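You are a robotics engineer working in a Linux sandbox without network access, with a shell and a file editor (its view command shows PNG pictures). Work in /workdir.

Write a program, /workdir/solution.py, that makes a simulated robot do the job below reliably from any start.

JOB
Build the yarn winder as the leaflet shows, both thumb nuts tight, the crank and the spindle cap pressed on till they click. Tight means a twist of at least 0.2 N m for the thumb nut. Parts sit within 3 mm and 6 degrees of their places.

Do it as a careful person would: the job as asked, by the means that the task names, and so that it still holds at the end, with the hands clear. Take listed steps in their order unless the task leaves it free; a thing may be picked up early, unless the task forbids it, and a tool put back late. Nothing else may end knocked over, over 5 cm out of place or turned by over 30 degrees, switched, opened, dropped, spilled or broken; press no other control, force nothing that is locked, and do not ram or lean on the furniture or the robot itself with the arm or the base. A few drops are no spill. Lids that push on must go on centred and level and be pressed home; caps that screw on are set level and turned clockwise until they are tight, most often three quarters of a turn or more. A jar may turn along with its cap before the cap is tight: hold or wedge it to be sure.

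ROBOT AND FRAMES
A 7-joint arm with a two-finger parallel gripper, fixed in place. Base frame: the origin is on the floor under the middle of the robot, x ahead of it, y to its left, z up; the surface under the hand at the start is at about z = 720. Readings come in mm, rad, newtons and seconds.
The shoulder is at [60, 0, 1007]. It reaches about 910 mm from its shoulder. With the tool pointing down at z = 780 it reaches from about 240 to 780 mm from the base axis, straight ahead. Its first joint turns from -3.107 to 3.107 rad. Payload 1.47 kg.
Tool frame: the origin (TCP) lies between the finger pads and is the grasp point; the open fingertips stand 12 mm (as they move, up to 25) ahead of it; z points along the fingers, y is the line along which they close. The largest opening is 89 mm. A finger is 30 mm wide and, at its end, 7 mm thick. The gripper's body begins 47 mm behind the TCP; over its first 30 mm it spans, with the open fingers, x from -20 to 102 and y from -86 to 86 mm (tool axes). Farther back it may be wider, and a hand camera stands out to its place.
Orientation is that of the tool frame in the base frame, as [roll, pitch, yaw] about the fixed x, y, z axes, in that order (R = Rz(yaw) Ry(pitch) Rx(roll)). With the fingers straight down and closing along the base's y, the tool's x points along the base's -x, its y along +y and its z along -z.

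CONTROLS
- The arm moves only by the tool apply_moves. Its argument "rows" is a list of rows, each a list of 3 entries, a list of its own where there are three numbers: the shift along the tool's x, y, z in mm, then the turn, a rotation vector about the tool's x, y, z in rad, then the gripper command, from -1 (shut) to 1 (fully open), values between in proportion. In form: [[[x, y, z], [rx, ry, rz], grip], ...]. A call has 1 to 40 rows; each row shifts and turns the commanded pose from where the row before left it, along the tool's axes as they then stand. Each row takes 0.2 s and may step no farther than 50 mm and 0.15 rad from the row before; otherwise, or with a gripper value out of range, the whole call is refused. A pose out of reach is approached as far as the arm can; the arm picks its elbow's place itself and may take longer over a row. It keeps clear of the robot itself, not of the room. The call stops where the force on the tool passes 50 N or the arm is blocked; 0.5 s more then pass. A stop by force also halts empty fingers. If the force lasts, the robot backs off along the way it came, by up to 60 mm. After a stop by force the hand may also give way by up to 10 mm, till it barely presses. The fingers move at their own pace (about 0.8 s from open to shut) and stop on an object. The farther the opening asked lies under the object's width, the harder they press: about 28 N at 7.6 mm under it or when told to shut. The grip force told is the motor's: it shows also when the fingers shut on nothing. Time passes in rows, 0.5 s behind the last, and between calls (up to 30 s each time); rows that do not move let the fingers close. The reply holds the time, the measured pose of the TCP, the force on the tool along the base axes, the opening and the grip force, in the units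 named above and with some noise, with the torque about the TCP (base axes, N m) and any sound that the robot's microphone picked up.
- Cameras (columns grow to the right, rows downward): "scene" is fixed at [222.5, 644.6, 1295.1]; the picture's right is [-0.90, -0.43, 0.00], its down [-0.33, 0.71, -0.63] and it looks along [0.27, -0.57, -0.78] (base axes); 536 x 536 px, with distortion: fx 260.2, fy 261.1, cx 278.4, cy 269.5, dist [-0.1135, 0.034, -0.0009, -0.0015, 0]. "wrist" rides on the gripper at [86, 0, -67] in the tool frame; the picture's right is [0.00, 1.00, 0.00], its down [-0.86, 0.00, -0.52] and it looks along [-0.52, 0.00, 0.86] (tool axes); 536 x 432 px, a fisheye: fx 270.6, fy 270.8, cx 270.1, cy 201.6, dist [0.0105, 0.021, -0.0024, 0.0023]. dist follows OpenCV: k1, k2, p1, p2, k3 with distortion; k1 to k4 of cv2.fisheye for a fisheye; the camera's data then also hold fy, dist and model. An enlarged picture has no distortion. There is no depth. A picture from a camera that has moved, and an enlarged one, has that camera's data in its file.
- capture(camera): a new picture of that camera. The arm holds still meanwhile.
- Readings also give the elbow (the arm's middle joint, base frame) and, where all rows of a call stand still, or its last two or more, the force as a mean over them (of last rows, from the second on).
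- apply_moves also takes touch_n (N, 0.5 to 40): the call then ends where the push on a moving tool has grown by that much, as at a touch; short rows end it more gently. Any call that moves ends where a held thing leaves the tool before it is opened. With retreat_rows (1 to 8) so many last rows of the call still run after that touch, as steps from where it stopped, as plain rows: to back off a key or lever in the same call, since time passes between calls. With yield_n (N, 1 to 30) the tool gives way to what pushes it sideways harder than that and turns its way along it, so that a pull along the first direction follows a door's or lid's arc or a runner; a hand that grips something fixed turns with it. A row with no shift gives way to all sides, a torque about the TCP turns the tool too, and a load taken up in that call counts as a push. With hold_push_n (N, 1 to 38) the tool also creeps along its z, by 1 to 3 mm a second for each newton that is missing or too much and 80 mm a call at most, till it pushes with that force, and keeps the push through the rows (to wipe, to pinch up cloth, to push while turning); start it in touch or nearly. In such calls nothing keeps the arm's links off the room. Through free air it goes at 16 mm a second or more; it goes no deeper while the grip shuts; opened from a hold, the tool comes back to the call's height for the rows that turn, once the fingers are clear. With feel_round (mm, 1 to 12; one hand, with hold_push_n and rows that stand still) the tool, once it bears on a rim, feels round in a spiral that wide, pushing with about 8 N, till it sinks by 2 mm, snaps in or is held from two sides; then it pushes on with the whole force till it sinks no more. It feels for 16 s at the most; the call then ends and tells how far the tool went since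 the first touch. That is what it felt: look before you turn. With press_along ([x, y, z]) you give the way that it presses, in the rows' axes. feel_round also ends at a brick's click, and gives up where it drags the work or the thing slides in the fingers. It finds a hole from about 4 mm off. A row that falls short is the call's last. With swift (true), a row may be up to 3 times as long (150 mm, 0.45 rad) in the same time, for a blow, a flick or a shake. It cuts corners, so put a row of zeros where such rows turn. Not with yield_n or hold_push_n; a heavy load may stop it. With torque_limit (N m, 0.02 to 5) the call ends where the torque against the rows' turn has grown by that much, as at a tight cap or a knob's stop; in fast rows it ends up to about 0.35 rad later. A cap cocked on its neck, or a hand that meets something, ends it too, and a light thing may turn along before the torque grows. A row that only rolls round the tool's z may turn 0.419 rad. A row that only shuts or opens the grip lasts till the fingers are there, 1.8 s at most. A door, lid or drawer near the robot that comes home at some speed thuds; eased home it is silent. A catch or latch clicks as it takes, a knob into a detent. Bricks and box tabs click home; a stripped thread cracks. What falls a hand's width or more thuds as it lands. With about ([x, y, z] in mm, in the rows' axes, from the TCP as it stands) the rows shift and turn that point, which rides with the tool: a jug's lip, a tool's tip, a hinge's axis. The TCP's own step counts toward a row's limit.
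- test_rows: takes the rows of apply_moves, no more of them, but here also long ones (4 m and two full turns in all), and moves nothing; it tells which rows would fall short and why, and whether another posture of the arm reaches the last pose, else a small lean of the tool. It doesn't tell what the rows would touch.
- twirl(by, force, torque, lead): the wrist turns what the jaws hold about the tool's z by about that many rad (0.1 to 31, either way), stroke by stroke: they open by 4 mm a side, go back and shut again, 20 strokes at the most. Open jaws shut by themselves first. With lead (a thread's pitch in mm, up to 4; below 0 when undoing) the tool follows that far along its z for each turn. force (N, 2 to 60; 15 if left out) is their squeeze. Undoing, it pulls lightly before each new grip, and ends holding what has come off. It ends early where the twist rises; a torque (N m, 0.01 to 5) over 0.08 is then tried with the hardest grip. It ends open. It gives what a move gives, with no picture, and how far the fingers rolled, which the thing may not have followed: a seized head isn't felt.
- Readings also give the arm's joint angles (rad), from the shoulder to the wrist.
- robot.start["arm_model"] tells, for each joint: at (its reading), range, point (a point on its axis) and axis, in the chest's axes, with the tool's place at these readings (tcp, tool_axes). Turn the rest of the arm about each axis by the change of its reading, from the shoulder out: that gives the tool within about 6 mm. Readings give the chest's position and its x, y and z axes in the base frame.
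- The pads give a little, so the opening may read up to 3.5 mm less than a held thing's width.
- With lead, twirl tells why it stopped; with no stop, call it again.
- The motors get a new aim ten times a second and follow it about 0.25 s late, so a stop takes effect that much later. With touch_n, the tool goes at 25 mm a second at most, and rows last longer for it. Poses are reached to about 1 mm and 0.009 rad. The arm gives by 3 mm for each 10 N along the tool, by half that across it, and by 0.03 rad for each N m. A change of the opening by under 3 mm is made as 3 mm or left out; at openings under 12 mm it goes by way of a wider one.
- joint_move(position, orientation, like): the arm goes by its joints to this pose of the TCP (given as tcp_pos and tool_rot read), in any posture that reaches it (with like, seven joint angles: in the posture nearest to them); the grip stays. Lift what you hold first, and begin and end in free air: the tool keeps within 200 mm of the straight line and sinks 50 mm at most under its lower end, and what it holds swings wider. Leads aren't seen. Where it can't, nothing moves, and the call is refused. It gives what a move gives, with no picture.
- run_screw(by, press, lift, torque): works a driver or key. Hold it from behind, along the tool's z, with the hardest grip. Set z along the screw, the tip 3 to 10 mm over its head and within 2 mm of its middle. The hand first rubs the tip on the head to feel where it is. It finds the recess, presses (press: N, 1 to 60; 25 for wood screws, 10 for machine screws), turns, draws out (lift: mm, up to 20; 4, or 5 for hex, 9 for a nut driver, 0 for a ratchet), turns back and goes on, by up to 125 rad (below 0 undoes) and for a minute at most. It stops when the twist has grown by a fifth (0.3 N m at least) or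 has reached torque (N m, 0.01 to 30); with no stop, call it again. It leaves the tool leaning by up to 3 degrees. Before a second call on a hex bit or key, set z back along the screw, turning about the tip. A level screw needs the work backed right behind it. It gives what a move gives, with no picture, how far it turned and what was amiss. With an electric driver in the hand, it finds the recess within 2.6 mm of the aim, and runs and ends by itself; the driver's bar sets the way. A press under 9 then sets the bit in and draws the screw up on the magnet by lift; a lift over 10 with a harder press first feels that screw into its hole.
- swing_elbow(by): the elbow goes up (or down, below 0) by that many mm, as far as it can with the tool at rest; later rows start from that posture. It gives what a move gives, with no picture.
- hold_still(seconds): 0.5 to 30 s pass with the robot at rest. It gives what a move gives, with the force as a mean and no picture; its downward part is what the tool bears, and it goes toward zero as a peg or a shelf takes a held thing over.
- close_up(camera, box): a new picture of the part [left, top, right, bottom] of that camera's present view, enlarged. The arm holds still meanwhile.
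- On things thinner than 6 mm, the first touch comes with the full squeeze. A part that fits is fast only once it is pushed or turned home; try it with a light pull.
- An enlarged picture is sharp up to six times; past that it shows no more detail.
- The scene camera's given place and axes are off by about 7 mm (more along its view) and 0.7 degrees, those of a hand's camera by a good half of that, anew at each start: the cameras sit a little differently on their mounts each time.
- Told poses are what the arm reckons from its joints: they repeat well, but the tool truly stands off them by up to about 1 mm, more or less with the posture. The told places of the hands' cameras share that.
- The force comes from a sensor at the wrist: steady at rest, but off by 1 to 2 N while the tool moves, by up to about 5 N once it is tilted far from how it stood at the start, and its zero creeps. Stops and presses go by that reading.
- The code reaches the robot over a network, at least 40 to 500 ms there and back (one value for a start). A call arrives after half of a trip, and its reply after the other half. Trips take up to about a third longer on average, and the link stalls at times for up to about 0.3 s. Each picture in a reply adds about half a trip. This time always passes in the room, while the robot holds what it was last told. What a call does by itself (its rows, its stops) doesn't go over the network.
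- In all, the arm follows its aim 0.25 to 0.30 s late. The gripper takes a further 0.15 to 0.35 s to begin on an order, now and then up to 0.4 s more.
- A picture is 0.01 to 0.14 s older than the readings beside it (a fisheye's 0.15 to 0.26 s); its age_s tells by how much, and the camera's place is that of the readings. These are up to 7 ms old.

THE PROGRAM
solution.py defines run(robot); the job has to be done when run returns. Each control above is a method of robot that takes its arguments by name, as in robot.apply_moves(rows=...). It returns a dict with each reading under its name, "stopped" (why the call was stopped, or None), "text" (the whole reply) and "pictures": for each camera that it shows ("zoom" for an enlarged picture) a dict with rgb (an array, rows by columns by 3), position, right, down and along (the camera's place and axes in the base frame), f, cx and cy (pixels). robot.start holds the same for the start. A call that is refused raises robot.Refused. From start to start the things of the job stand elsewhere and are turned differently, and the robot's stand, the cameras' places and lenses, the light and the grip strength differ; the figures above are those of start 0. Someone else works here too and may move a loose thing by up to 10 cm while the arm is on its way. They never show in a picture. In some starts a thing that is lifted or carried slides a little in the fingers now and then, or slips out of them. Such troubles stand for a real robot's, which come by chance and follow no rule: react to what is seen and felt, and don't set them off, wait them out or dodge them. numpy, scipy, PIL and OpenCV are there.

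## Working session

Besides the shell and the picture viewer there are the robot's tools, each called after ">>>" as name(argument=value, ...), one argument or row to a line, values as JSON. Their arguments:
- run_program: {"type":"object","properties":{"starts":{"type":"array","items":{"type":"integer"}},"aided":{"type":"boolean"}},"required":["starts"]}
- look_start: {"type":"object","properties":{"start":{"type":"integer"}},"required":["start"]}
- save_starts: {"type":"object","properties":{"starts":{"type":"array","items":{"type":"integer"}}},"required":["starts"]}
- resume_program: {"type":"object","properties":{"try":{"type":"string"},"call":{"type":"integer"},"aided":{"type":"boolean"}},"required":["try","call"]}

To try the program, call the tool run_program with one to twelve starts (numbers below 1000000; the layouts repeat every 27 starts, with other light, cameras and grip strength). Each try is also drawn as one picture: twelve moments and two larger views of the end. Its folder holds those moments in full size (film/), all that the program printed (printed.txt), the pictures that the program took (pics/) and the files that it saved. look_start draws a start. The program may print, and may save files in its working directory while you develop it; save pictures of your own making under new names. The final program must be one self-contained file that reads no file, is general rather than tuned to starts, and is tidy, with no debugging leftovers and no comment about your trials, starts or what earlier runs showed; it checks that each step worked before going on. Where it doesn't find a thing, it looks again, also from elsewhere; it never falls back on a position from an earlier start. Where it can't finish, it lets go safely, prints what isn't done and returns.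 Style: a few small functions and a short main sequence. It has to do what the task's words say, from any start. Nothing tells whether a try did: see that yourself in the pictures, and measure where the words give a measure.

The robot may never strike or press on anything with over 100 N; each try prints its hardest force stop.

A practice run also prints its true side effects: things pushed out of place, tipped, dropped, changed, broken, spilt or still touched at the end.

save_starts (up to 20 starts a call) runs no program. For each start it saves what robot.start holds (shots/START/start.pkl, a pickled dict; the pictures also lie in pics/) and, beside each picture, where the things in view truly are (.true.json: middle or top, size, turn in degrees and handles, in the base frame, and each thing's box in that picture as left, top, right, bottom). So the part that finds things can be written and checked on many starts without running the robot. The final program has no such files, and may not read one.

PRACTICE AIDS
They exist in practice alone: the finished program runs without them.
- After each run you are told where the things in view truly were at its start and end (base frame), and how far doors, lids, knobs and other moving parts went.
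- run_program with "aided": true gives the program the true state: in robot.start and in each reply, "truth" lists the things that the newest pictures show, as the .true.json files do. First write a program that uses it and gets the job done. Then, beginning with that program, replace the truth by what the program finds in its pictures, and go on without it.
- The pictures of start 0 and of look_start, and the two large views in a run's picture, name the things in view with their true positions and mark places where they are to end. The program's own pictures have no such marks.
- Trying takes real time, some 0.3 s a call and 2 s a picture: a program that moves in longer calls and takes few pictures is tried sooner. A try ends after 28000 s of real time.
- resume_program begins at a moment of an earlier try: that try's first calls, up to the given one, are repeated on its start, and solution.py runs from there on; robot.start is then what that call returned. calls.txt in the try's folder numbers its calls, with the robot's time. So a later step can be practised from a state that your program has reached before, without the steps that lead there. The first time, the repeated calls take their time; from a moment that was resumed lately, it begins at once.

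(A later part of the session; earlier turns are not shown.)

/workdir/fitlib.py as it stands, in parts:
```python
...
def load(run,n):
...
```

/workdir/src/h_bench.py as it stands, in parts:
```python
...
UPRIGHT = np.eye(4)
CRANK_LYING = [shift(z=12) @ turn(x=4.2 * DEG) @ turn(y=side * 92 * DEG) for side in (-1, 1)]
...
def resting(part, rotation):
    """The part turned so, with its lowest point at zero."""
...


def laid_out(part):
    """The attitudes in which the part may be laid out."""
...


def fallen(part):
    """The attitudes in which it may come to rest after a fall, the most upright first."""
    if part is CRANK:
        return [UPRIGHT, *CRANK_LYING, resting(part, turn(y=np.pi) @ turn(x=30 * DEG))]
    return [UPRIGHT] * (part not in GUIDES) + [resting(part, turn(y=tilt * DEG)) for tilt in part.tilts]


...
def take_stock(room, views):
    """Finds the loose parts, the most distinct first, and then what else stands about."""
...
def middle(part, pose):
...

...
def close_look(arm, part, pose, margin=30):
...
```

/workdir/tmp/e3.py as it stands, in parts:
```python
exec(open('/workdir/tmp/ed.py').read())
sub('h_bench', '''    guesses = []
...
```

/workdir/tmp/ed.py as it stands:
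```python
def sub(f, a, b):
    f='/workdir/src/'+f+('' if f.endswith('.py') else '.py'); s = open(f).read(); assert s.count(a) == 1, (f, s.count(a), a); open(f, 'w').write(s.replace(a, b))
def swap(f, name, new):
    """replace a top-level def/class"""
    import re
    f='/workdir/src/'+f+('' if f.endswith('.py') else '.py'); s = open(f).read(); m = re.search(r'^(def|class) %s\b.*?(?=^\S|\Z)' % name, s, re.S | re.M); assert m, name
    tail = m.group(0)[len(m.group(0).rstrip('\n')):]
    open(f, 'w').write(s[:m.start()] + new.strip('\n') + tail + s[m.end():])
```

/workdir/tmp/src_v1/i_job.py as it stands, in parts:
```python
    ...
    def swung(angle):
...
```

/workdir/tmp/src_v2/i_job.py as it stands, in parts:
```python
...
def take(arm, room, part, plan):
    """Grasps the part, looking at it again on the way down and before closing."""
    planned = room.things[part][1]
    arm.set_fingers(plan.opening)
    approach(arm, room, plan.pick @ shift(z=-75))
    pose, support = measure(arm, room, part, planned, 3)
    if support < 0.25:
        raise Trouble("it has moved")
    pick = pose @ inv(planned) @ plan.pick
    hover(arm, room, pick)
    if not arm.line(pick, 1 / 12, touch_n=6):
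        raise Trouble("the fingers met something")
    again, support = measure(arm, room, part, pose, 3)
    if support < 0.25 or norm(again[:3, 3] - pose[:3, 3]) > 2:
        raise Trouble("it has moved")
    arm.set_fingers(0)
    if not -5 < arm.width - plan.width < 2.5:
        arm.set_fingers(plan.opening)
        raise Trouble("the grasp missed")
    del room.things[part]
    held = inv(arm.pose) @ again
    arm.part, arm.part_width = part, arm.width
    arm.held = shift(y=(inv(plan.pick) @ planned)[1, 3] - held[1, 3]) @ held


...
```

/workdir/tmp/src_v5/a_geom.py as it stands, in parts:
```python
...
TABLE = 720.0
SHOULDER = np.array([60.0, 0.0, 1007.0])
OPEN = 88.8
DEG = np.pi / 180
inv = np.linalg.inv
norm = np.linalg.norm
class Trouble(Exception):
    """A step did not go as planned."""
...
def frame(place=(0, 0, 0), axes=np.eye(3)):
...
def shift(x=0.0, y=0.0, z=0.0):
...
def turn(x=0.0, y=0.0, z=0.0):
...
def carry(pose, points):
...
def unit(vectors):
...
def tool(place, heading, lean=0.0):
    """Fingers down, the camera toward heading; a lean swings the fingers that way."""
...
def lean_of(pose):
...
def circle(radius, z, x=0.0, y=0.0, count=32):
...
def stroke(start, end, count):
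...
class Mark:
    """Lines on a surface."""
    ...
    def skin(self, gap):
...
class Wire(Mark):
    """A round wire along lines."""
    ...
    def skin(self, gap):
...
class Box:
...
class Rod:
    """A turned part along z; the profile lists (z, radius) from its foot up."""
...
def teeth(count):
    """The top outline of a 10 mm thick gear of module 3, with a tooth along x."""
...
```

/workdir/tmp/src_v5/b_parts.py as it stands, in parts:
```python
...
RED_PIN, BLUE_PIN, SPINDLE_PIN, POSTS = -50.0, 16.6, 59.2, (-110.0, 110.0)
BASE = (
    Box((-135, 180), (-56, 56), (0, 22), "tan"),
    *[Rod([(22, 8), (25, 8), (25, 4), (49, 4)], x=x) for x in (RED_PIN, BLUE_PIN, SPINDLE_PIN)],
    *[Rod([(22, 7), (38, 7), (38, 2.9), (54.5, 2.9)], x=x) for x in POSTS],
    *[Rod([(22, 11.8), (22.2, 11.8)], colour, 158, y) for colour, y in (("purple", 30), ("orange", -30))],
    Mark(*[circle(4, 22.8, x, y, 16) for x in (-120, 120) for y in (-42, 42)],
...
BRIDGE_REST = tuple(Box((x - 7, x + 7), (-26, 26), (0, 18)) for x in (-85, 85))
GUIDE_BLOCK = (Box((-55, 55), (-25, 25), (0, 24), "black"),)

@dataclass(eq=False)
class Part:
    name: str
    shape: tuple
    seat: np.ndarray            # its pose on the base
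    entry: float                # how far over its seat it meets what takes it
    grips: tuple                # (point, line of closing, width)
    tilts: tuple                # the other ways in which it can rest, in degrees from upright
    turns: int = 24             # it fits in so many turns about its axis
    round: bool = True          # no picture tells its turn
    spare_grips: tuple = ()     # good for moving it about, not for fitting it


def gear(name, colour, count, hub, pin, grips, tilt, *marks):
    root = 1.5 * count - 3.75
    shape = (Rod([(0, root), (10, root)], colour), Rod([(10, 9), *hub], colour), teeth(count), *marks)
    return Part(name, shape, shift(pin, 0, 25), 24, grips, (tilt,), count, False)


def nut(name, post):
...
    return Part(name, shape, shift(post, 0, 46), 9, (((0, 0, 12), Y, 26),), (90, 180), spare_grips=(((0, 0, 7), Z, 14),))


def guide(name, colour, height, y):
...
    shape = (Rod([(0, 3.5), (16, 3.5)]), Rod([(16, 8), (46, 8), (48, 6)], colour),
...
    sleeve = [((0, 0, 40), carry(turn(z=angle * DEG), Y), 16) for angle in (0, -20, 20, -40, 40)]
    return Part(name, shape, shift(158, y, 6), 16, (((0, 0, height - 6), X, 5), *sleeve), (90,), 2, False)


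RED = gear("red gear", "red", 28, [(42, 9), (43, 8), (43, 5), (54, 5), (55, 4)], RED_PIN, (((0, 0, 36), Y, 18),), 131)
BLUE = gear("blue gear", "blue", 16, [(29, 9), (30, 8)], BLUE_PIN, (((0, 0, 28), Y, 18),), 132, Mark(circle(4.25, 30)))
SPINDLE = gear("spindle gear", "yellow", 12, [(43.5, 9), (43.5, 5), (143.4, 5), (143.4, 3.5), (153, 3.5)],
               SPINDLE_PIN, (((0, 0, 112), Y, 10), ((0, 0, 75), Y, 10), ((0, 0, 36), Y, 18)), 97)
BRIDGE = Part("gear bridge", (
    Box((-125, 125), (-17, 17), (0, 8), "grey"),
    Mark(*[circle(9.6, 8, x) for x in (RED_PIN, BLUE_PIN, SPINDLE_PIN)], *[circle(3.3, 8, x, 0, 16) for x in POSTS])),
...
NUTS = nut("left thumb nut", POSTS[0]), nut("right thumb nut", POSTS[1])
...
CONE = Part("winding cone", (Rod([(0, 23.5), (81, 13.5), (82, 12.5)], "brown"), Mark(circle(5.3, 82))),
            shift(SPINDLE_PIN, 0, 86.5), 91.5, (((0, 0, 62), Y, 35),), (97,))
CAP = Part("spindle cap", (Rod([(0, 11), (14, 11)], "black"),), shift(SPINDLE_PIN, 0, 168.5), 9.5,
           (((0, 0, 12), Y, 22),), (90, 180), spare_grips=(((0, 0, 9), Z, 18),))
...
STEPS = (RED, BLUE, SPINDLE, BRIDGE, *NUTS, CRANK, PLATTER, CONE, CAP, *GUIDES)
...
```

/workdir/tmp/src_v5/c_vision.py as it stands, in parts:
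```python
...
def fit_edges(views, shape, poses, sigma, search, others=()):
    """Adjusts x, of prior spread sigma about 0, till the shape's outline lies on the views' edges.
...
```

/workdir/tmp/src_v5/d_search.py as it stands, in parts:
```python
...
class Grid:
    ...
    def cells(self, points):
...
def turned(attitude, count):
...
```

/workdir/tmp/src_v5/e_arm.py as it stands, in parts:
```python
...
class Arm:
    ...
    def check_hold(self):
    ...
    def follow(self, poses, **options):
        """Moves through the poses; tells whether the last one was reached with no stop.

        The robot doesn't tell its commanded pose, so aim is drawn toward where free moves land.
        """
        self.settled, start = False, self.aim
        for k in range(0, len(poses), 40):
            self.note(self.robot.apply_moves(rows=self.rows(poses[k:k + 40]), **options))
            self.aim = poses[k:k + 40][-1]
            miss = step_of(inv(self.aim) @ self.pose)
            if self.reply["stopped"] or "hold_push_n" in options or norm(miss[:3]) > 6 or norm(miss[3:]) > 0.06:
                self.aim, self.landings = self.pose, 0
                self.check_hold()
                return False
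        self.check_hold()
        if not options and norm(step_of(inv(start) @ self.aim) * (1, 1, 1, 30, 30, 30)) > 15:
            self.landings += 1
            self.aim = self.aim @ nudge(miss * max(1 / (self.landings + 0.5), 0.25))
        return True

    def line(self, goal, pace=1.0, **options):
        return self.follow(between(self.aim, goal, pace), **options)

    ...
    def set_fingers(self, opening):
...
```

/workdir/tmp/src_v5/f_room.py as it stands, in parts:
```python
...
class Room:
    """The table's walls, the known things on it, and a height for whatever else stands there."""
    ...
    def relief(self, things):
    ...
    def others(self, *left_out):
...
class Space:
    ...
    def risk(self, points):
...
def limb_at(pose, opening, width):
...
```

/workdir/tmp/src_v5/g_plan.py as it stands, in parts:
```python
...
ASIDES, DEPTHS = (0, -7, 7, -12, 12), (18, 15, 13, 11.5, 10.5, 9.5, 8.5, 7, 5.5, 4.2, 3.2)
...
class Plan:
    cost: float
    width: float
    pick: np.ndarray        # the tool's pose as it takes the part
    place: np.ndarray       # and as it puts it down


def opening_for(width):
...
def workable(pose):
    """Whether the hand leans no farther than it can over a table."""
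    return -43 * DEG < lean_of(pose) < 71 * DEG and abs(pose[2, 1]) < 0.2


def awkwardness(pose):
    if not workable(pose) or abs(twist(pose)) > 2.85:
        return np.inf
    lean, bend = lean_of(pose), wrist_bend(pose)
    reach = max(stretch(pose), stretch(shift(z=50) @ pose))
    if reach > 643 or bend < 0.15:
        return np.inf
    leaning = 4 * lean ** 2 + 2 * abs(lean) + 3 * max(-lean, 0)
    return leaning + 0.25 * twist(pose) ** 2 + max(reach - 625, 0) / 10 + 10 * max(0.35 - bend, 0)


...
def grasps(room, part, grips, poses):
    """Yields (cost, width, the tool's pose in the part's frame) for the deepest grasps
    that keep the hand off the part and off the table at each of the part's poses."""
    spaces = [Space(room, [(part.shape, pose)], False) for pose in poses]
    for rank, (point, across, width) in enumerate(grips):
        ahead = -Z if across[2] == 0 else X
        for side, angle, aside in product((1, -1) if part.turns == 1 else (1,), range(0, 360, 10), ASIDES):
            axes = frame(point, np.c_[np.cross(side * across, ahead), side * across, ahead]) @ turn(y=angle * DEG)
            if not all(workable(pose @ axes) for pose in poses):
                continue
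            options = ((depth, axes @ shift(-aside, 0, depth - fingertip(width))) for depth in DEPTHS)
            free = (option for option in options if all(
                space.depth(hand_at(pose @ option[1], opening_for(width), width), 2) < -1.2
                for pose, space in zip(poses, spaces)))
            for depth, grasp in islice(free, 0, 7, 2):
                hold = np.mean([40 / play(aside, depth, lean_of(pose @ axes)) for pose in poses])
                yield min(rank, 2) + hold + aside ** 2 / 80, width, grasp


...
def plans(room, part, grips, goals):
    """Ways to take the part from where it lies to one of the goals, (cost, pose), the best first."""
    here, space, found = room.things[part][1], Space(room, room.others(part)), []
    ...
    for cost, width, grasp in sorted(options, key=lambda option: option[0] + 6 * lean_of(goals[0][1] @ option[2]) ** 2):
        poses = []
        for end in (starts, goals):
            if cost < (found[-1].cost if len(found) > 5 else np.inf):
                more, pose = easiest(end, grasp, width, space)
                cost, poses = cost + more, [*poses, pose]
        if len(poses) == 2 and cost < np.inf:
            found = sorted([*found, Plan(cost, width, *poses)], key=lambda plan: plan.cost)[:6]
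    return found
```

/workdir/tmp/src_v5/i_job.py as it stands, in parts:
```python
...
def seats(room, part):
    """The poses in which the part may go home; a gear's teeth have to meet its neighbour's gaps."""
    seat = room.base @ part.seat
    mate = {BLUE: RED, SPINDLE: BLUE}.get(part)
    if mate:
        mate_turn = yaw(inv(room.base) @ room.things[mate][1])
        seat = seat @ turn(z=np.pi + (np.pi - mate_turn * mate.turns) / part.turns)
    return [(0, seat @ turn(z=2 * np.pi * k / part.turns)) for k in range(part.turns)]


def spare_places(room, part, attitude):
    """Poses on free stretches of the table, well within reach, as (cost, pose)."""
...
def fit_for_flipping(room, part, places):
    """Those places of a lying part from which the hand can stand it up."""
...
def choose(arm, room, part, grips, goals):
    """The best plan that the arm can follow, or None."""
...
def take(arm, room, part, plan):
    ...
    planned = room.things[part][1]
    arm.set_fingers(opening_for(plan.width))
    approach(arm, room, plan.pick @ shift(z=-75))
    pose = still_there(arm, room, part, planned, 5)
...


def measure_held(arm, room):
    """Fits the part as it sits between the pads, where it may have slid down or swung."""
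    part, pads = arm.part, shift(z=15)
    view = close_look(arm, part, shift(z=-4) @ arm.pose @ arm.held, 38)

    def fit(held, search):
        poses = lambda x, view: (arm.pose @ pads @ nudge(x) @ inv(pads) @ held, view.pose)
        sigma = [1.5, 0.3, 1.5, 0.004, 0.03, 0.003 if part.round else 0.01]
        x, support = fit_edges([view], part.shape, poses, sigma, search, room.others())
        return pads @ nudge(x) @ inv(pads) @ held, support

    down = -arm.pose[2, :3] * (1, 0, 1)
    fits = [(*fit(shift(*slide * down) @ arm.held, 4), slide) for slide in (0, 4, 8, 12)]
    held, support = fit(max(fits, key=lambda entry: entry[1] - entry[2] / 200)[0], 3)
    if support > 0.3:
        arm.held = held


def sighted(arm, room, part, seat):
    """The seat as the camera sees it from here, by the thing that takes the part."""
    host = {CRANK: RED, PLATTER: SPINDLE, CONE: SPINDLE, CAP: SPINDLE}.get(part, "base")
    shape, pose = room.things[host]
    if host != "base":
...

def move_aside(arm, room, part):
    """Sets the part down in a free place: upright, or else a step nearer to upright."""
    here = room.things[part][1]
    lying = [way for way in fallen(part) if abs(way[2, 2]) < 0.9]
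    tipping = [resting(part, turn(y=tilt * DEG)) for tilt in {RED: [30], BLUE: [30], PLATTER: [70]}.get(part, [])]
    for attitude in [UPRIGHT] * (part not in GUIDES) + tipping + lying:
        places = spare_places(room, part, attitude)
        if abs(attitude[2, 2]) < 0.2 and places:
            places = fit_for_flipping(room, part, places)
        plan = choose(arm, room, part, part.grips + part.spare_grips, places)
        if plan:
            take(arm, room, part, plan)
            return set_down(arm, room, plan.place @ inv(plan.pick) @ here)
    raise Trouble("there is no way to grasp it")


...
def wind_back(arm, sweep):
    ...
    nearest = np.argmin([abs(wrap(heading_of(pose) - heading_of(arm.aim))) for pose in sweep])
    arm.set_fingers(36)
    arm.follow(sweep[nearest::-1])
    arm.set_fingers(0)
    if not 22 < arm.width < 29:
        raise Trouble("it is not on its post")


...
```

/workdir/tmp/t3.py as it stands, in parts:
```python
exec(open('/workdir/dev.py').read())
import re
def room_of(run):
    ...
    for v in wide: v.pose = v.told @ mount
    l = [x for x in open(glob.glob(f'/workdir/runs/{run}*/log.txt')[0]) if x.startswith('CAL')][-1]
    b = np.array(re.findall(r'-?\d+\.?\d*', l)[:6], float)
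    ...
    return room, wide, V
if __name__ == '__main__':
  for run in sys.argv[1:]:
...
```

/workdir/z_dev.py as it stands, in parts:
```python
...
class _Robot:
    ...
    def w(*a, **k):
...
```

```bash
cd /workdir && cat > tmp/e4.py <<'E'
exec(open('/workdir/tmp/ed.py').read())
swap('i_job', 'measure_held', '''
def measure_held(arm, room):
    """Fits the part as it sits between the pads, where it may have slid down or swung.

    Its size in the picture says little about its distance, so a shift along the ray is fitted but not kept.
    """
    part, pads, down = arm.part, shift(z=15), unit(-arm.pose[2, :3] * (1, 0, 1))
    view = close_look(arm, part, shift(z=-4) @ arm.pose @ arm.held, 38)
    ray = unit(middle(part, arm.pose @ arm.held)[0] - view.pose[:3, 3])

    def fit(held, search):
        moved = lambda x: shift(*x[:3] @ [down, Y, np.cross(Y, down)]) @ pads @ turn(*x[3:6]) @ inv(pads) @ held
        sigma = [2, 0.3, 0.5, 0.004, 0.03, 0.003 if part.round else 0.01, 1.5]
        poses = lambda x, view: (shift(*x[6] * ray) @ arm.pose @ moved(x), view.pose)
        x, support = fit_edges([view], part.shape, poses, sigma, search, room.others())
        return moved(x), support

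    fits = [(*fit(shift(*slide * down) @ arm.held, 4), slide) for slide in (0, 4, 8, 12)]
    held, support = fit(max(fits, key=lambda entry: entry[1] - entry[2] / 200)[0], 3)
    if support > 0.3:
        arm.held = held
''')
sub('e_arm', '''                self.aim, self.landings = self.pose, 0
                self.check_hold()
''', '''                self.aim_here()
                self.check_hold()
''')
sub('e_arm', '''    def line(self, goal''', '''    def aim_here(self):
        self.aim, self.landings = self.pose, 0

    def line(self, goal''')
sub('i_job', '''    arm.set_fingers(36)
    arm.follow(sweep[nearest::-1])
''', '''    arm.set_fingers(36)
    arm.aim_here()
    arm.follow(sweep[nearest::-1])
''')
E
python3 tmp/e4.py; cat > tmp/mkrooms.py <<'E'
exec(open('/workdir/tmp/t3.py').read().split("if __name__")[0])
out = {}
for d in sorted(glob.glob('/workdir/runs/02[234]_*')):
    run = d.split('/')[-1]; room, wide, V = room_of(run); take_stock(room, wide)
    room.things = {getattr(k, 'name', k): v[1] for k, v in room.things.items()}
    out[run] = room.__dict__ | {'grid': None}
pickle.dump(out, open('/workdir/tmp/rooms.pkl', 'wb'))
E
sed -i "s#runs/{run}\*#runs/{run}*#" dev.py; python3 tmp/mkrooms.py 2>&1 | tail -3; ls -la tmp/rooms.pkl
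cat > tmp/mc.py <<'E'
"""mc.py part-indices n seed : drop parts at random and see whether the planner gets them home"""
exec(open('/workdir/dev.py').read())
ROOMS = pickle.load(open('/workdir/tmp/rooms.pkl', 'rb')); BY = {p.name: p for p in STEPS}
FIX = {'base': BASE, 'block': GUIDE_BLOCK, 'rest': BRIDGE_REST}
def make_room(run, part):
    d = ROOMS[run]; room = Room(d['base']); g = room.grid; room.__dict__.update(d); room.grid = g; room.clutter = d['clutter'].copy(); room.handled = {part}
    room.things = {BY.get(k, k): (BY[k].shape if k in BY else FIX[k], v) for k, v in d['things'].items()}
    for p in STEPS[:STEPS.index(part)]: room.things[p] = p.shape, room.base @ p.seat
    return room
class FakeArm:
    aim = tool((400, 300, 1000), .6)
    def can_follow(self, poses): return True
steps = []
def take(arm, room, part, plan): steps.append('%s w%.0f l%.0f/%.0f c%.0f' % ('', plan.width, lean_of(plan.pick) / DEG, lean_of(plan.place) / DEG, plan.cost)); arm.part = part
def set_down(arm, room, place):
    part = arm.part; up = max(fallen(part) + laid_out(part), key=lambda w: w[2, :3] @ place[2, :3])
    if up[2, :3] @ place[2, :3] < .98: place = shift(*place[:2, 3], TABLE)
    room.things[part] = part.shape, place
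def solve(room, part):
    arm = FakeArm(); steps.clear()
    for _ in range(5):
        plan = choose(arm, room, part, part.grips, seats(room, part))
        if plan: take(arm, room, part, plan); return True
        try: move_aside(arm, room, part)
        except Trouble: return False
    return False
def drop(room, part, rng):
    a, b = room.things[part][1][:2, 3], (room.base @ part.seat)[:2, 3]
    H = np.maximum(room.relief(room.others(part)), room.clutter); ways = [w for w in fallen(part) if not (part is RED and w[2, 2] < 0)]
    way = turn(z=rng.uniform(0, 7)) @ ways[rng.integers(len(ways))]; way = shift(*-middle(part, way)[0][:2]) @ way
    pts = carry(way, skin(part.shape, 3)); free = lambda p: H[room.grid.cells(pts[:, :2] + p)].max() < 1 and room.top[room.grid.cells(pts[:, :2] + p)].all()
    while True:
        p = a + (b - a) * rng.uniform(0, 1) + rng.normal(0, 25, 2)
        if free(p): break
    d = unit(rng.normal(size=2))
    for _ in range(int(rng.exponential(70 if abs(way[2, 2]) < .5 and part in (CAP, CONE, *NUTS) else 25))):
        if not free(p + d): break
        p = p + d
    return shift(*p, TABLE) @ way
if __name__ == '__main__':
    for i in map(int, sys.argv[1].split(',')):
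        part = STEPS[i]; res = []; t = time.time(); fails = []
        for k in range(int(sys.argv[2])):
            rng = np.random.default_rng([i, k, int(sys.argv[3])]); run = list(ROOMS)[rng.integers(len(ROOMS))]
            room = make_room(run, part)
            if part not in room.things: continue
            P = drop(room, part, rng); room.things[part] = part.shape, P
            ok = solve(room, part); tilt = round(np.arccos(np.clip(P[2, 2], -1, 1)) / DEG); res.append((tilt, ok, len(steps)))
            if not ok: fails.append((run, P, len(steps)))
            if not ok or len(sys.argv) > 4: print('   ', 'ok  ' if ok else 'FAIL', k, run, 'tilt', tilt, (inv(room.base) @ P)[:2, 3].round(), 'r%.0f' % norm(P[:2, 3] - SHOULDER[:2]), steps, flush=True)
        pickle.dump(fails, open(f'/workdir/tmp/fails{i}.pkl', 'wb'))
        print(part.name, {t_: '%d/%d (%.1f steps)' % (sum(r[1] for r in res if r[0] == t_), sum(r[0] == t_ for r in res), np.mean([r[2] for r in res if r[0] == t_])) for t_ in sorted({r[0] for r in res})}, '%.0fs' % (time.time() - t), flush=True)
E
export OMP_NUM_THREADS=1 OPENBLAS_NUM_THREADS=1; (timeout 500 python3 tmp/mc.py 0,1,2,3,4,6 10 0 > tmp/mc_a.txt 2>&1 &) ; timeout 500 python3 tmp/mc.py 7,8,9,10,11 10 0 > tmp/mc_b.txt 2>&1; sleep 20; grep -hv FAIL tmp/mc_a.txt tmp/mc_b.txt
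```

```text
-rw-r--r-- 1 agent agent 28159983 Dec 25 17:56 tmp/rooms.pkl
red gear {0: '10/10 (1.0 steps)'} 8s
blue gear {0: '7/7 (1.0 steps)', 132: '0/3 (0.0 steps)'} 6s
spindle gear {0: '4/4 (1.0 steps)', 97: '6/6 (1.5 steps)'} 12s
cone platter {0: '5/5 (1.0 steps)', 180: '0/5 (0.0 steps)'} 12s
winding cone {0: '7/7 (1.0 steps)', 97: '2/3 (1.0 steps)'} 10s
spindle cap {0: '2/2 (1.0 steps)', 90: '2/3 (0.7 steps)', 180: '0/5 (0.0 steps)'} 3s
tall yarn guide {90: '0/10 (3.5 steps)'} 38s
short yarn guide {90: '5/10 (1.5 steps)'} 15s
```

```bash
cd /workdir && pkill -f tmp/mc.py; cat > tmp/e5.py <<'E'
exec(open('/workdir/tmp/ed.py').read())
s = open('/workdir/src/b_parts.py').read()
a = s.index('@dataclass(eq=False)'); b = s.index('STEPS = ')
s = s[:a] + '''@dataclass(eq=False)
class Part:
    name: str
    shape: tuple
    seat: np.ndarray            # its pose on the base
    entry: float                # how far over its seat it meets what takes it
    grips: tuple                # (point, line of closing, width)
    spare_grips: tuple          # good for moving it about, not for fitting it
    tilts: tuple = ()           # the other ways in which it can rest, in degrees from upright
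    tipping: tuple = ()         # tilts from which it falls upright
    turns: int = 24             # it fits in so many turns about its axis
    round: bool = True          # no picture tells its turn


def across(*levels):
    """Grips across the axis, each given as (height, width)."""
    return tuple(((0, 0, z), Y, width) for z, width in levels)


def endwise(length):
    return (((0, 0, length / 2), Z, length),)


def gear(name, colour, count, hub, pin, grips, spare_grips, tilt, *marks):
    root = 1.5 * count - 3.75
    shape = (Rod([(0, root), (10, root)], colour), Rod([(10, 9), *hub], colour), teeth(count), *marks)
    return Part(name, shape, shift(pin, 0, 25), 24, grips, spare_grips, (tilt,), (30,) * (tilt > 100), count, False)


def nut(name, post):
    shape = (Rod([(0, 8), (6, 8), (6, 13), (13, 13), (14, 12.1)], "brass"), Mark(circle(3.3, 14), circle(3.3, 0)))
    return Part(name, shape, shift(post, 0, 46), 9, across((12, 26)), across((7, 26)) + endwise(14), (90, 180))


def guide(name, colour, height, y):
    points, tangents = circle(7.75, 0, count=24)
    eye = points[:, ::-1] + (0, 0, height - 10.8), tangents[:, ::-1]
    shape = (Rod([(0, 3.5), (16, 3.5)]), Rod([(16, 8), (46, 8), (48, 6)], colour),
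             Wire(1.75, stroke((0, 0, 48), (0, 0, height - 20), 24)), Wire(2.2, eye))
    sleeve = [((0, 0, 40), carry(turn(z=angle * DEG), Y), 16) for angle in (0, -20, 20, -40, 40)]
    grips = (((0, 0, height - 6), X, 5), *sleeve, *across((height - 10.8, 20)))
    return Part(name, shape, shift(158, y, 6), 16, grips, across((22, 16)), (90,), (), 2, False)


RED = gear("red gear", "red", 28, [(42, 9), (43, 8), (43, 5), (54, 5), (55, 4)], RED_PIN,
           across((36, 18)), across((52, 10)), 131)
BLUE = gear("blue gear", "blue", 16, [(29, 9), (30, 8)], BLUE_PIN,
            across((28, 18)), across((5, 53)), 132, Mark(circle(4.25, 30)))
SPINDLE = gear("spindle gear", "yellow", 12, [(43.5, 9), (43.5, 5), (143.4, 5), (143.4, 3.5), (153, 3.5)], SPINDLE_PIN,
               across((112, 10), (75, 10), (36, 18)), across((135, 10), (5, 41)), 97)
BRIDGE = Part("gear bridge", (
    Box((-125, 125), (-17, 17), (0, 8), "grey"),
    Mark(*[circle(9.6, 8, x) for x in (RED_PIN, BLUE_PIN, SPINDLE_PIN)], *[circle(3.3, 8, x, 0, 16) for x in POSTS])),
    shift(0, 0, 38), 140, (((-15, 0, 7), Y, 34),), tuple(((x, 0, 7), Y, 34) for x in (15, -40, 40)), turns=1, round=False)
NUTS = nut("left thumb nut", POSTS[0]), nut("right thumb nut", POSTS[1])
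CRANK = Part("winder crank", (
    Rod([(0, 12), (14, 12)], "black"), Box((-7, 7), (-57, -10), (0, 8), "black"),
    Rod([(8, 5), (12, 8), (36, 8), (40, 5)], "brown", y=-49), Mark(circle(5.2, 14))),
    shift(RED_PIN, 0, 68), 12, (((0, 0, 13), X, 24),),
    (*endwise(14), *[((0, -49, 28), unit(Y + side * 0.07 * X), 16) for side in (-1, 1)], ((0, -49, 30), X, 16)),
    turns=1, round=False)
PLATTER = Part("cone platter", (
    Rod([(0, 40), (4.8, 40), (4.8, 24), (18.2, 24)], "tan"), Mark(circle(5.3, 18.2), circle(5.3, 0))),
    shift(SPINDLE_PIN, 0, 68.5), 109.5, across((17, 48)), across((2.5, 80)), (180,), (60, 70))
CONE = Part("winding cone", (Rod([(0, 23.5), (81, 13.5), (82, 12.5)], "brown"), Mark(circle(5.3, 82))),
            shift(SPINDLE_PIN, 0, 86.5), 91.5, across((62, 35)), across((40, 40), (15, 46)) + endwise(82), (97,))
CAP = Part("spindle cap", (Rod([(0, 11), (14, 11)], "black"),), shift(SPINDLE_PIN, 0, 168.5), 9.5,
           across((12, 22)), across((3, 22)) + endwise(18), (90, 180))
GUIDES = guide("tall yarn guide", "purple", 132, 30), guide("short yarn guide", "orange", 87, -30)
''' + s[b:]
open('/workdir/src/b_parts.py', 'w').write(s)

sub('g_plan', '''    width: float
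    pick''', '''    width: float
    opening: float          # of the fingers as they come down
    pick''')
sub('g_plan', '''    return -43 * DEG < lean_of(pose) < 71 * DEG and abs(pose[2, 1]) < 0.2''',
 '''    return -51 * DEG < lean_of(pose) < 81 * DEG and abs(pose[2, 1]) < 0.45''')
sub('g_plan', '''3 * max(-lean, 0)
''', '''3 * max(-lean, 0) + 60 * pose[2, 1] ** 2
''')
swap('g_plan', 'easiest', '''
def easiest(poses, grasp, width, space, openings=()):
    """Of the part's poses, each given as (cost, pose), the one where this grasp is easiest.

    Gives the cost, the tool's pose and the opening; narrower openings than the usual one may be offered.
    """
    best = np.inf, None, None
    for cost, k in sorted((cost + awkwardness(pose @ grasp), k) for k, (cost, pose) in enumerate(poses)):
        for extra, opening in zip((0, 3), (opening_for(width), *openings)):
            if cost + extra < best[0]:
                total = cost + extra + space.risk(limb_at(poses[k][1] @ grasp, opening, width))
                best = min(best, (total, poses[k][1] @ grasp, opening), key=lambda entry: entry[0])
    return best
''')
sub('g_plan', '''        poses = []
        for end in (starts, goals):
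            if cost < (found[-1].cost if len(found) > 5 else np.inf):
                more, pose = easiest(end, grasp, width, space)
                cost, poses = cost + more, [*poses, pose]
        if len(poses) == 2 and cost < np.inf:
            found = sorted([*found, Plan(cost, width, *poses)], key=lambda plan: plan.cost)[:6]
''', '''        limit = found[-1].cost if len(found) > 5 else np.inf
        if cost < limit:
            taking, pick, opening = easiest(starts, grasp, width, space, [min(width + 6, OPEN)])
            if cost + taking < limit:
                putting, place, _ = easiest(goals, grasp, width, space)
                found += [Plan(cost + taking + putting, width, opening, pick, place)] * (place is not None)
                found = sorted(found, key=lambda plan: plan.cost)[:6]
''')
sub('h_bench', '''        return [UPRIGHT, *CRANK_LYING, resting(part, turn(y=np.pi) @ turn(x=30 * DEG))]''', '''        return [UPRIGHT, *CRANK_LYING]''')
sub('i_job', '''    arm.set_fingers(opening_for(plan.width))
    approach''', '''    arm.set_fingers(plan.opening)
    approach''')
sub('i_job', '''        arm.set_fingers(opening_for(plan.width))
        raise''', '''        arm.set_fingers(plan.opening)
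        raise''')
swap('i_job', 'move_aside', '''
def move_aside(arm, room, part):
    """Sets the part down in a free place: upright, or else as near to upright as can be."""
    here = room.things[part][1]
    ways = fallen(part) + [resting(part, turn(y=tilt * DEG)) for tilt in part.tipping]
    for attitude in sorted(ways, key=lambda way: -way[2, 2]):
        places = spare_places(room, part, attitude)
        if abs(attitude[2, 2]) < 0.2 and places:
            places = fit_for_flipping(room, part, places)
        plan = choose(arm, room, part, part.grips + part.spare_grips, places)
        if plan:
            take(arm, room, part, plan)
            return set_down(arm, room, plan.place @ inv(plan.pick) @ here)
    raise Trouble("there is no way to grasp it")
''')
sub('i_job', '''    return [(0, seat @ turn(z=2 * np.pi * k / part.turns)) for k in range(part.turns)]
''', '''    poses = [(0, seat @ turn(z=2 * np.pi * k / part.turns)) for k in range(part.turns)]
    if part in GUIDES and room.things[part][1][2, 2] < 0.9:
        poses += [(5, seat @ way) for way in turned(UPRIGHT, 24)]
    return poses
''')
sub('i_job', '''    """The poses in which the part may go home; a gear's teeth have to meet its neighbour's gaps."""''',
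'''    """The poses in which the part may go home; a gear's teeth have to meet its neighbour's gaps.

    A guide that has fallen over may first be stood in its hole in any turn.
    """''')
E
python3 tmp/e5.py; sed -i 's/    while True:\n        p = a/XX/' tmp/mc.py; python3 - <<'E'
s=open('/workdir/tmp/mc.py').read()
s=s.replace("""    while True:
        p = a + (b - a) * rng.uniform(0, 1) + rng.normal(0, 25, 2)
""","""    for n in range(100000):
        p = a + (b - a) * rng.uniform(0, 1) + rng.normal(0, 25 + n / 10, 2)
""")
open('/workdir/tmp/mc.py','w').write(s)
E
cat > tmp/mc.sh <<'E'
export OMP_NUM_THREADS=1 OPENBLAS_NUM_THREADS=1; cd /workdir
timeout 570 python3 tmp/mc.py $1 $3 ${4:-0} > tmp/mc_a.txt 2>&1 &
timeout 570 python3 tmp/mc.py $2 $3 ${4:-0} > tmp/mc_b.txt 2>&1; wait
cat tmp/mc_a.txt tmp/mc_b.txt | cut -c1-170
E
bash tmp/mc.sh 1,2,3,4,6,7 8,9,10,11 14
```

```text
    FAIL 0 023_start9 tilt 132 [-237.  -55.] r532 [' w53 l2/2 c5', ' w53 l2/2 c3', ' w53 l2/2 c3', ' w53 l2/2 c3', ' w53 l2/2 c3']
    FAIL 8 022_start1 tilt 132 [-84.  82.] r708 [' w53 l-8/-8 c15', ' w53 l2/2 c3', ' w53 l2/2 c3', ' w53 l2/2 c3', ' w53 l2/2 c3']
    FAIL 9 023_start6 tilt 132 [109. 105.] r701 [' w53 l2/2 c4', ' w53 l2/2 c3', ' w53 l2/2 c3', ' w53 l2/2 c3', ' w53 l2/2 c3']
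    FAIL 12 024_start15 tilt 132 [-54. 136.] r708 [' w53 l12/12 c7', ' w53 l2/2 c4', ' w53 l2/2 c3', ' w53 l2/2 c3', ' w53 l2/2 c3']
    FAIL 13 023_start6 tilt 132 [128.  98.] r699 [' w53 l-8/-8 c8', ' w53 l2/2 c3', ' w53 l2/2 c3', ' w53 l2/2 c3', ' w53 l2/2 c3']
blue gear {0: '8/8 (1.0 steps)', 132: '1/6 (4.5 steps)'} 39s
    FAIL 10 024_start14 tilt 97 [239. -79.] r639 []
    FAIL 12 024_start11 tilt 97 [ 324. -246.] r472 []
spindle gear {0: '5/5 (1.0 steps)', 97: '7/9 (1.0 steps)'} 24s
    FAIL 3 023_start7 tilt 0 [-98. -83.] r508 []
    FAIL 10 022_start2 tilt 0 [-203. -165.] r471 [' w34 l0/0 c9', ' w34 l0/0 c7', ' w34 l0/0 c7', ' w34 l0/0 c7', ' w34 l0/0 c7']
gear bridge {0: '12/14 (1.4 steps)'} 24s
    FAIL 0 024_start13 tilt 180 [33. 78.] r680 [' w26 l-0/-0 c10', ' w26 l-0/-0 c8', ' w26 l-0/-0 c8', ' w26 l-0/-0 c8', ' w26 l-0/-0 c8']
    FAIL 1 023_start9 tilt 180 [-151. -125.] r449 [' w26 l-0/-0 c8', ' w26 l-0/-0 c8', ' w26 l-0/-0 c8', ' w26 l-0/-0 c8', ' w26 l-0/-0 c8']
    FAIL 3 023_start5 tilt 90 [-47. 142.] r676 []
    FAIL 6 023_start7 tilt 90 [18. 65.] r638 []
    FAIL 7 024_start15 tilt 180 [-224.  -97.] r500 [' w26 l-0/-0 c8', ' w26 l-0/-0 c8', ' w26 l-0/-0 c8', ' w26 l-0/-0 c8', ' w26 l-0/-0 c8']
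    FAIL 8 023_start4 tilt 90 [55. 62.] r646 []
    FAIL 10 024_start16 tilt 180 [-187.  145.] r728 [' w26 l-0/-0 c14', ' w26 l-0/-0 c8', ' w26 l-0/-0 c8', ' w26 l-0/-0 c8', ' w26 l-0/-0 c8']
    FAIL 13 023_start4 tilt 180 [28. 72.] r651 [' w26 l10/10 c17', ' w26 l-0/-0 c8', ' w26 l-0/-0 c8', ' w26 l-0/-0 c8', ' w26 l-0/-0 c8']
left thumb nut {0: '4/4 (1.0 steps)', 90: '2/5 (0.4 steps)', 180: '0/5 (5.0 steps)'} 43s
winder crank {0: '5/5 (1.2 steps)', 92: '9/9 (3.0 steps)'} 40s
    FAIL 0 024_start17 tilt 180 [190. -95.] r550 [' w80 l-0/-0 c4', ' w80 l-0/-0 c4', ' w80 l-0/-0 c4', ' w80 l-0/-0 c4', ' w80 l-0/-0 c4']
    FAIL 1 024_start15 tilt 180 [243.  83.] r725 [' w80 l10/10 c6', ' w80 l-0/-0 c4', ' w80 l-0/-0 c4', ' w80 l-0/-0 c4', ' w80 l-0/-0 c4']
    FAIL 3 024_start13 tilt 180 [ 167. -134.] r551 [' w80 l-0/-0 c4', ' w80 l-0/-0 c4', ' w80 l-0/-0 c4', ' w80 l-0/-0 c4', ' w80 l-0/-0 c4']
    FAIL 8 024_start16 tilt 180 [264.  94.] r745 [' w80 l10/10 c6', ' w80 l-0/-0 c4', ' w80 l-0/-0 c4', ' w80 l-0/-0 c4', ' w80 l-0/-0 c4']
    FAIL 9 024_start16 tilt 180 [201. 117.] r741 [' w80 l10/10 c6', ' w80 l-0/-0 c4', ' w80 l-0/-0 c4', ' w80 l-0/-0 c4', ' w80 l-0/-0 c4']
    FAIL 10 024_start16 tilt 180 [237.  42.] r686 [' w80 l-0/-0 c5', ' w80 l-0/-0 c4', ' w80 l-0/-0 c4', ' w80 l-0/-0 c4', ' w80 l-0/-0 c4']
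cone platter {0: '8/8 (1.0 steps)', 180: '0/6 (5.0 steps)'} 82s
winding cone {0: '10/10 (1.0 steps)', 97: '4/4 (1.2 steps)'} 17s
    FAIL 0 023_start8 tilt 180 [54. 83.] r659 [' w22 l-0/-0 c7', ' w22 l-0/-0 c5', ' w22 l-0/-0 c5', ' w22 l-0/-0 c5', ' w22 l-0/-0 c5']
    FAIL 1 023_start6 tilt 180 [155. -80.] r541 [' w22 l-0/-0 c6', ' w22 l-0/-0 c5', ' w22 l-0/-0 c5', ' w22 l-0/-0 c5', ' w22 l-0/-0 c5']
    FAIL 4 024_start17 tilt 180 [244.  79.] r733 [' w22 l10/10 c8', ' w22 l-0/-0 c5', ' w22 l-0/-0 c5', ' w22 l-0/-0 c5', ' w22 l-0/-0 c5']
    FAIL 5 024_start15 tilt 180 [142. 150.] r752 [' w22 l-10/-10 c13', ' w22 l-0/-0 c5', ' w22 l-0/-0 c5', ' w22 l-0/-0 c5', ' w22 l-0/-0 c5']
    FAIL 6 023_start5 tilt 180 [  64. -155.] r368 [' w22 l-0/-0 c7', ' w22 l-0/-0 c5', ' w22 l-0/-0 c5', ' w22 l-0/-0 c5', ' w22 l-0/-0 c5']
    FAIL 10 023_start7 tilt 0 [ 415. -135.] r581 []
    FAIL 12 023_start8 tilt 180 [131.  78.] r667 [' w22 l-0/-0 c7', ' w22 l-0/-0 c5', ' w22 l-0/-0 c5', ' w22 l-0/-0 c5', ' w22 l-0/-0 c5']
spindle cap {0: '4/5 (0.8 steps)', 90: '3/3 (1.0 steps)', 180: '0/6 (5.0 steps)'} 53s
tall yarn guide {90: '14/14 (1.4 steps)'} 29s
short yarn guide {90: '14/14 (1.4 steps)'} 26s
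```

```bash
cd /workdir && cat > tmp/e6.py <<'E'
exec(open('/workdir/tmp/ed.py').read())
sub('g_plan', '''    for rank, (point, across, width) in enumerate(grips):
        ahead = -Z if across[2] == 0 else X
        for side, angle, aside in product((1, -1) if part.turns == 1 else (1,), range(0, 360, 10), ASIDES):
            axes = frame(point, np.c_[np.cross(side * across, ahead), side * across, ahead]) @ turn(y=angle * DEG)
''', '''    sides = (1,) if part.turns > 1 and all(pose[2, 2] > 0.99 for pose in poses) else (1, -1)
    for rank, (point, line, width) in enumerate(grips):
        ahead = -Z if line[2] == 0 else X
        for side, angle, aside in product(sides, range(0, 360, 10), ASIDES):
            axes = frame(point, np.c_[np.cross(side * line, ahead), side * line, ahead]) @ turn(y=angle * DEG)
''')
sub('b_parts', 'across((7, 26)) + endwise(14), (90, 180))', 'across((7, 26)) + endwise(14),\n                (50, 90, 180), (70, 80))')
sub('b_parts', 'tilts from which it falls upright', 'tilts from which it falls toward upright')
sub('b_parts', '(Rod([(0, 11), (14, 11)], "black"),), shift(SPINDLE_PIN, 0, 168.5), 9.5,\n           across', '(Rod([(0, 11), (14, 11)], "black"), Mark(circle(3.7, 0, count=16), circle(1, 18, count=2))),\n           shift(SPINDLE_PIN, 0, 168.5), 9.5, across')
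swap('i_job', 'move_aside', '''
def move_aside(arm, room, part):
    """Sets the part down in a free place: upright, or else as near to upright as can be.

    A small part that is turned over has to be let go a little over the table, as the fingers jut out under it.
    """
    here = room.things[part][1]
    ways = fallen(part) + [resting(part, turn(y=tilt * DEG)) for tilt in part.tipping]
    for attitude in sorted(ways, key=lambda way: -way[2, 2]):
        places = spare_places(room, part, attitude)
        if abs(attitude[2, 2]) < 0.15 and part not in (*NUTS, CAP, *GUIDES):
            places = fit_for_flipping(room, part, places)
        for lift in (0, 4, 8, 12, 16) if here[2, 2] < -0.5 < attitude[2, 2] else (0,):
            goals = [(cost, shift(z=lift) @ pose) for cost, pose in places]
            if plan := choose(arm, room, part, part.grips + part.spare_grips, goals):
                take(arm, room, part, plan)
                return set_down(arm, room, plan.place @ inv(plan.pick) @ here)
    raise Trouble("there is no way to grasp it")
''')
s=open('/workdir/tmp/mc.py').read()
s=s.replace("""    if up[2, :3] @ place[2, :3] < .98: place = shift(*place[:2, 3], TABLE)
""","""    low = carry(place, skin(part.shape, 2))[:, 2].min() - TABLE; steps[-1] += ' t%.0f h%.0f' % (np.arccos(np.clip(place[2, 2], -1, 1)) / DEG, low)
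    if part not in (BRIDGE,): place = shift(z=-low) @ place
    if up[2, :3] @ place[2, :3] < .995: place = shift(*place[:2, 3], TABLE) @ (resting(part, turn(y=50 * DEG)) if part in NUTS else UPRIGHT)
""")
open('/workdir/tmp/mc.py','w').write(s)
E
python3 tmp/e6.py; sed -i 's/\$3 \${4:-0} >/$3 ${4:-0} $5 >/' tmp/mc.sh; bash tmp/mc.sh 1,7 4,9 14 0 v | grep -v "tilt 0 "
```

```text
    ok   0 023_start9 tilt 132 [-237.  -55.] r532 [' w53 l-32/70 c27 t30 h0', ' w18 l0/0 c3']
    ok   8 022_start1 tilt 132 [-84.  82.] r708 [' w53 l8/8 c12 t132 h0', ' w53 l-42/60 c20 t30 h0', ' w18 l0/0 c3']
    FAIL 9 023_start6 tilt 132 [109. 105.] r701 [' w53 l2/2 c4 t132 h0', ' w53 l2/2 c3 t132 h0', ' w53 l2/2 c3 t132 h0', ' w53 l2/2 c3 t132 h0', ' w53 l2/2 c3 t132 h0']
    ok   10 023_start5 tilt 132 [-118.  -84.] r482 [' w53 l-44/60 c28 t30 h12', ' w18 l0/0 c4']
    ok   12 024_start15 tilt 132 [-54. 136.] r708 [' w53 l-2/-2 c6 t132 h0', ' w53 l-32/70 c24 t30 h0', ' w18 l0/0 c3']
    ok   13 023_start6 tilt 132 [128.  98.] r699 [' w53 l8/8 c6 t132 h0', ' w53 l-42/60 c20 t30 h0', ' w18 l0/0 c4']
blue gear {0: '8/8 (1.0 steps)', 132: '5/6 (3.0 steps)'} 45s
    ok   0 024_start17 tilt 180 [190. -95.] r550 [' w80 l-30/80 c22 t70 h8', ' w48 l40/40 c15']
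    ok   1 024_start15 tilt 180 [243.  83.] r725 [' w80 l-30/80 c27 t70 h4', ' w48 l40/40 c15']
    ok   3 024_start13 tilt 180 [ 167. -134.] r551 [' w80 l-40/70 c21 t70 h-0', ' w48 l40/40 c15']
    ok   8 024_start16 tilt 180 [264.  94.] r745 [' w80 l-40/70 c21 t70 h-0', ' w48 l40/40 c15']
    ok   9 024_start16 tilt 180 [201. 117.] r741 [' w80 l-40/70 c21 t70 h-0', ' w48 l40/40 c15']
    ok   10 024_start16 tilt 180 [237.  42.] r686 [' w80 l-0/-0 c5 t180 h-0', ' w80 l-40/70 c19 t70 h-0', ' w48 l40/40 c15']
cone platter {0: '8/8 (1.0 steps)', 180: '6/6 (2.2 steps)'} 59s
    ok   0 024_start13 tilt 180 [33. 78.] r680 [' w26 l-0/-0 c10 t180 h0', ' w26 l60/-40 c24 t80 h12', ' w26 l-10/40 c12']
    ok   1 023_start9 tilt 180 [-151. -125.] r449 [' w26 l60/-40 c23 t80 h12', ' w26 l40/-10 c11']
    ok   2 023_start6 tilt 90 [-360.  112.] r746 [' w26 l-10/80 c19']
    ok   3 023_start5 tilt 90 [-47. 142.] r676 [' w26 l0/40 c22 t50 h-0', ' w26 l40/-10 c11']
    ok   4 023_start8 tilt 50 [-102.  135.] r711 [' w26 l20/70 c17']
    ok   5 022_start2 tilt 50 [  3. 119.] r692 [' w26 l40/-10 c10']
    ok   6 023_start7 tilt 50 [17. 88.] r662 [' w26 l10/60 c15']
    ok   7 024_start15 tilt 180 [-224.  -97.] r500 [' w26 l60/-40 c23 t80 h12', ' w26 l40/-10 c11']
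    FAIL 8 023_start4 tilt 90 [55. 62.] r646 []
    ok   9 022_start1 tilt 50 [-163.   31.] r670 [' w26 l-10/40 c12']
    ok   10 024_start16 tilt 180 [-187.  145.] r728 [' w26 l-0/-0 c14 t180 h0', ' w26 l60/-40 c24 t80 h12', ' w26 l40/-10 c11']
    ok   13 023_start4 tilt 180 [28. 72.] r651 [' w26 l10/10 c17 t180 h0', ' w26 l60/-40 c24 t80 h12', ' w26 l40/-10 c11']
left thumb nut {0: '2/2 (1.0 steps)', 50: '4/4 (1.0 steps)', 90: '2/3 (1.0 steps)', 180: '5/5 (2.6 steps)'} 130s
    ok   0 023_start8 tilt 180 [54. 83.] r659 [' w22 l-20/70 c32 t90 h4', ' w22 l0/0 c4']
    ok   1 023_start6 tilt 180 [155. -80.] r541 [' w22 l-20/70 c28 t90 h4', ' w22 l0/0 c4']
    ok   2 022_start2 tilt 90 [222. -51.] r554 [' w22 l-10/80 c22']
    ok   4 024_start17 tilt 180 [244.  79.] r733 [' w22 l-20/70 c24 t90 h4', ' w22 l0/0 c4']
    ok   5 024_start15 tilt 180 [142. 150.] r752 [' w22 l-20/70 c25 t90 h4', ' w22 l0/0 c4']
    ok   6 023_start5 tilt 180 [  64. -155.] r368 [' w22 l-20/70 c24 t90 h4', ' w22 l0/0 c4']
    ok   7 024_start10 tilt 90 [ 239. -260.] r476 [' w22 l-10/80 c19']
    ok   9 023_start4 tilt 90 [ 136. -156.] r464 [' w22 l-20/70 c22']
    ok   12 023_start8 tilt 180 [131.  78.] r667 [' w22 l-0/-0 c6 t180 h0', ' w22 l-20/70 c23 t90 h4', ' w22 l0/0 c4']
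spindle cap {0: '4/5 (0.8 steps)', 90: '3/3 (1.0 steps)', 180: '6/6 (2.2 steps)'} 37s
```

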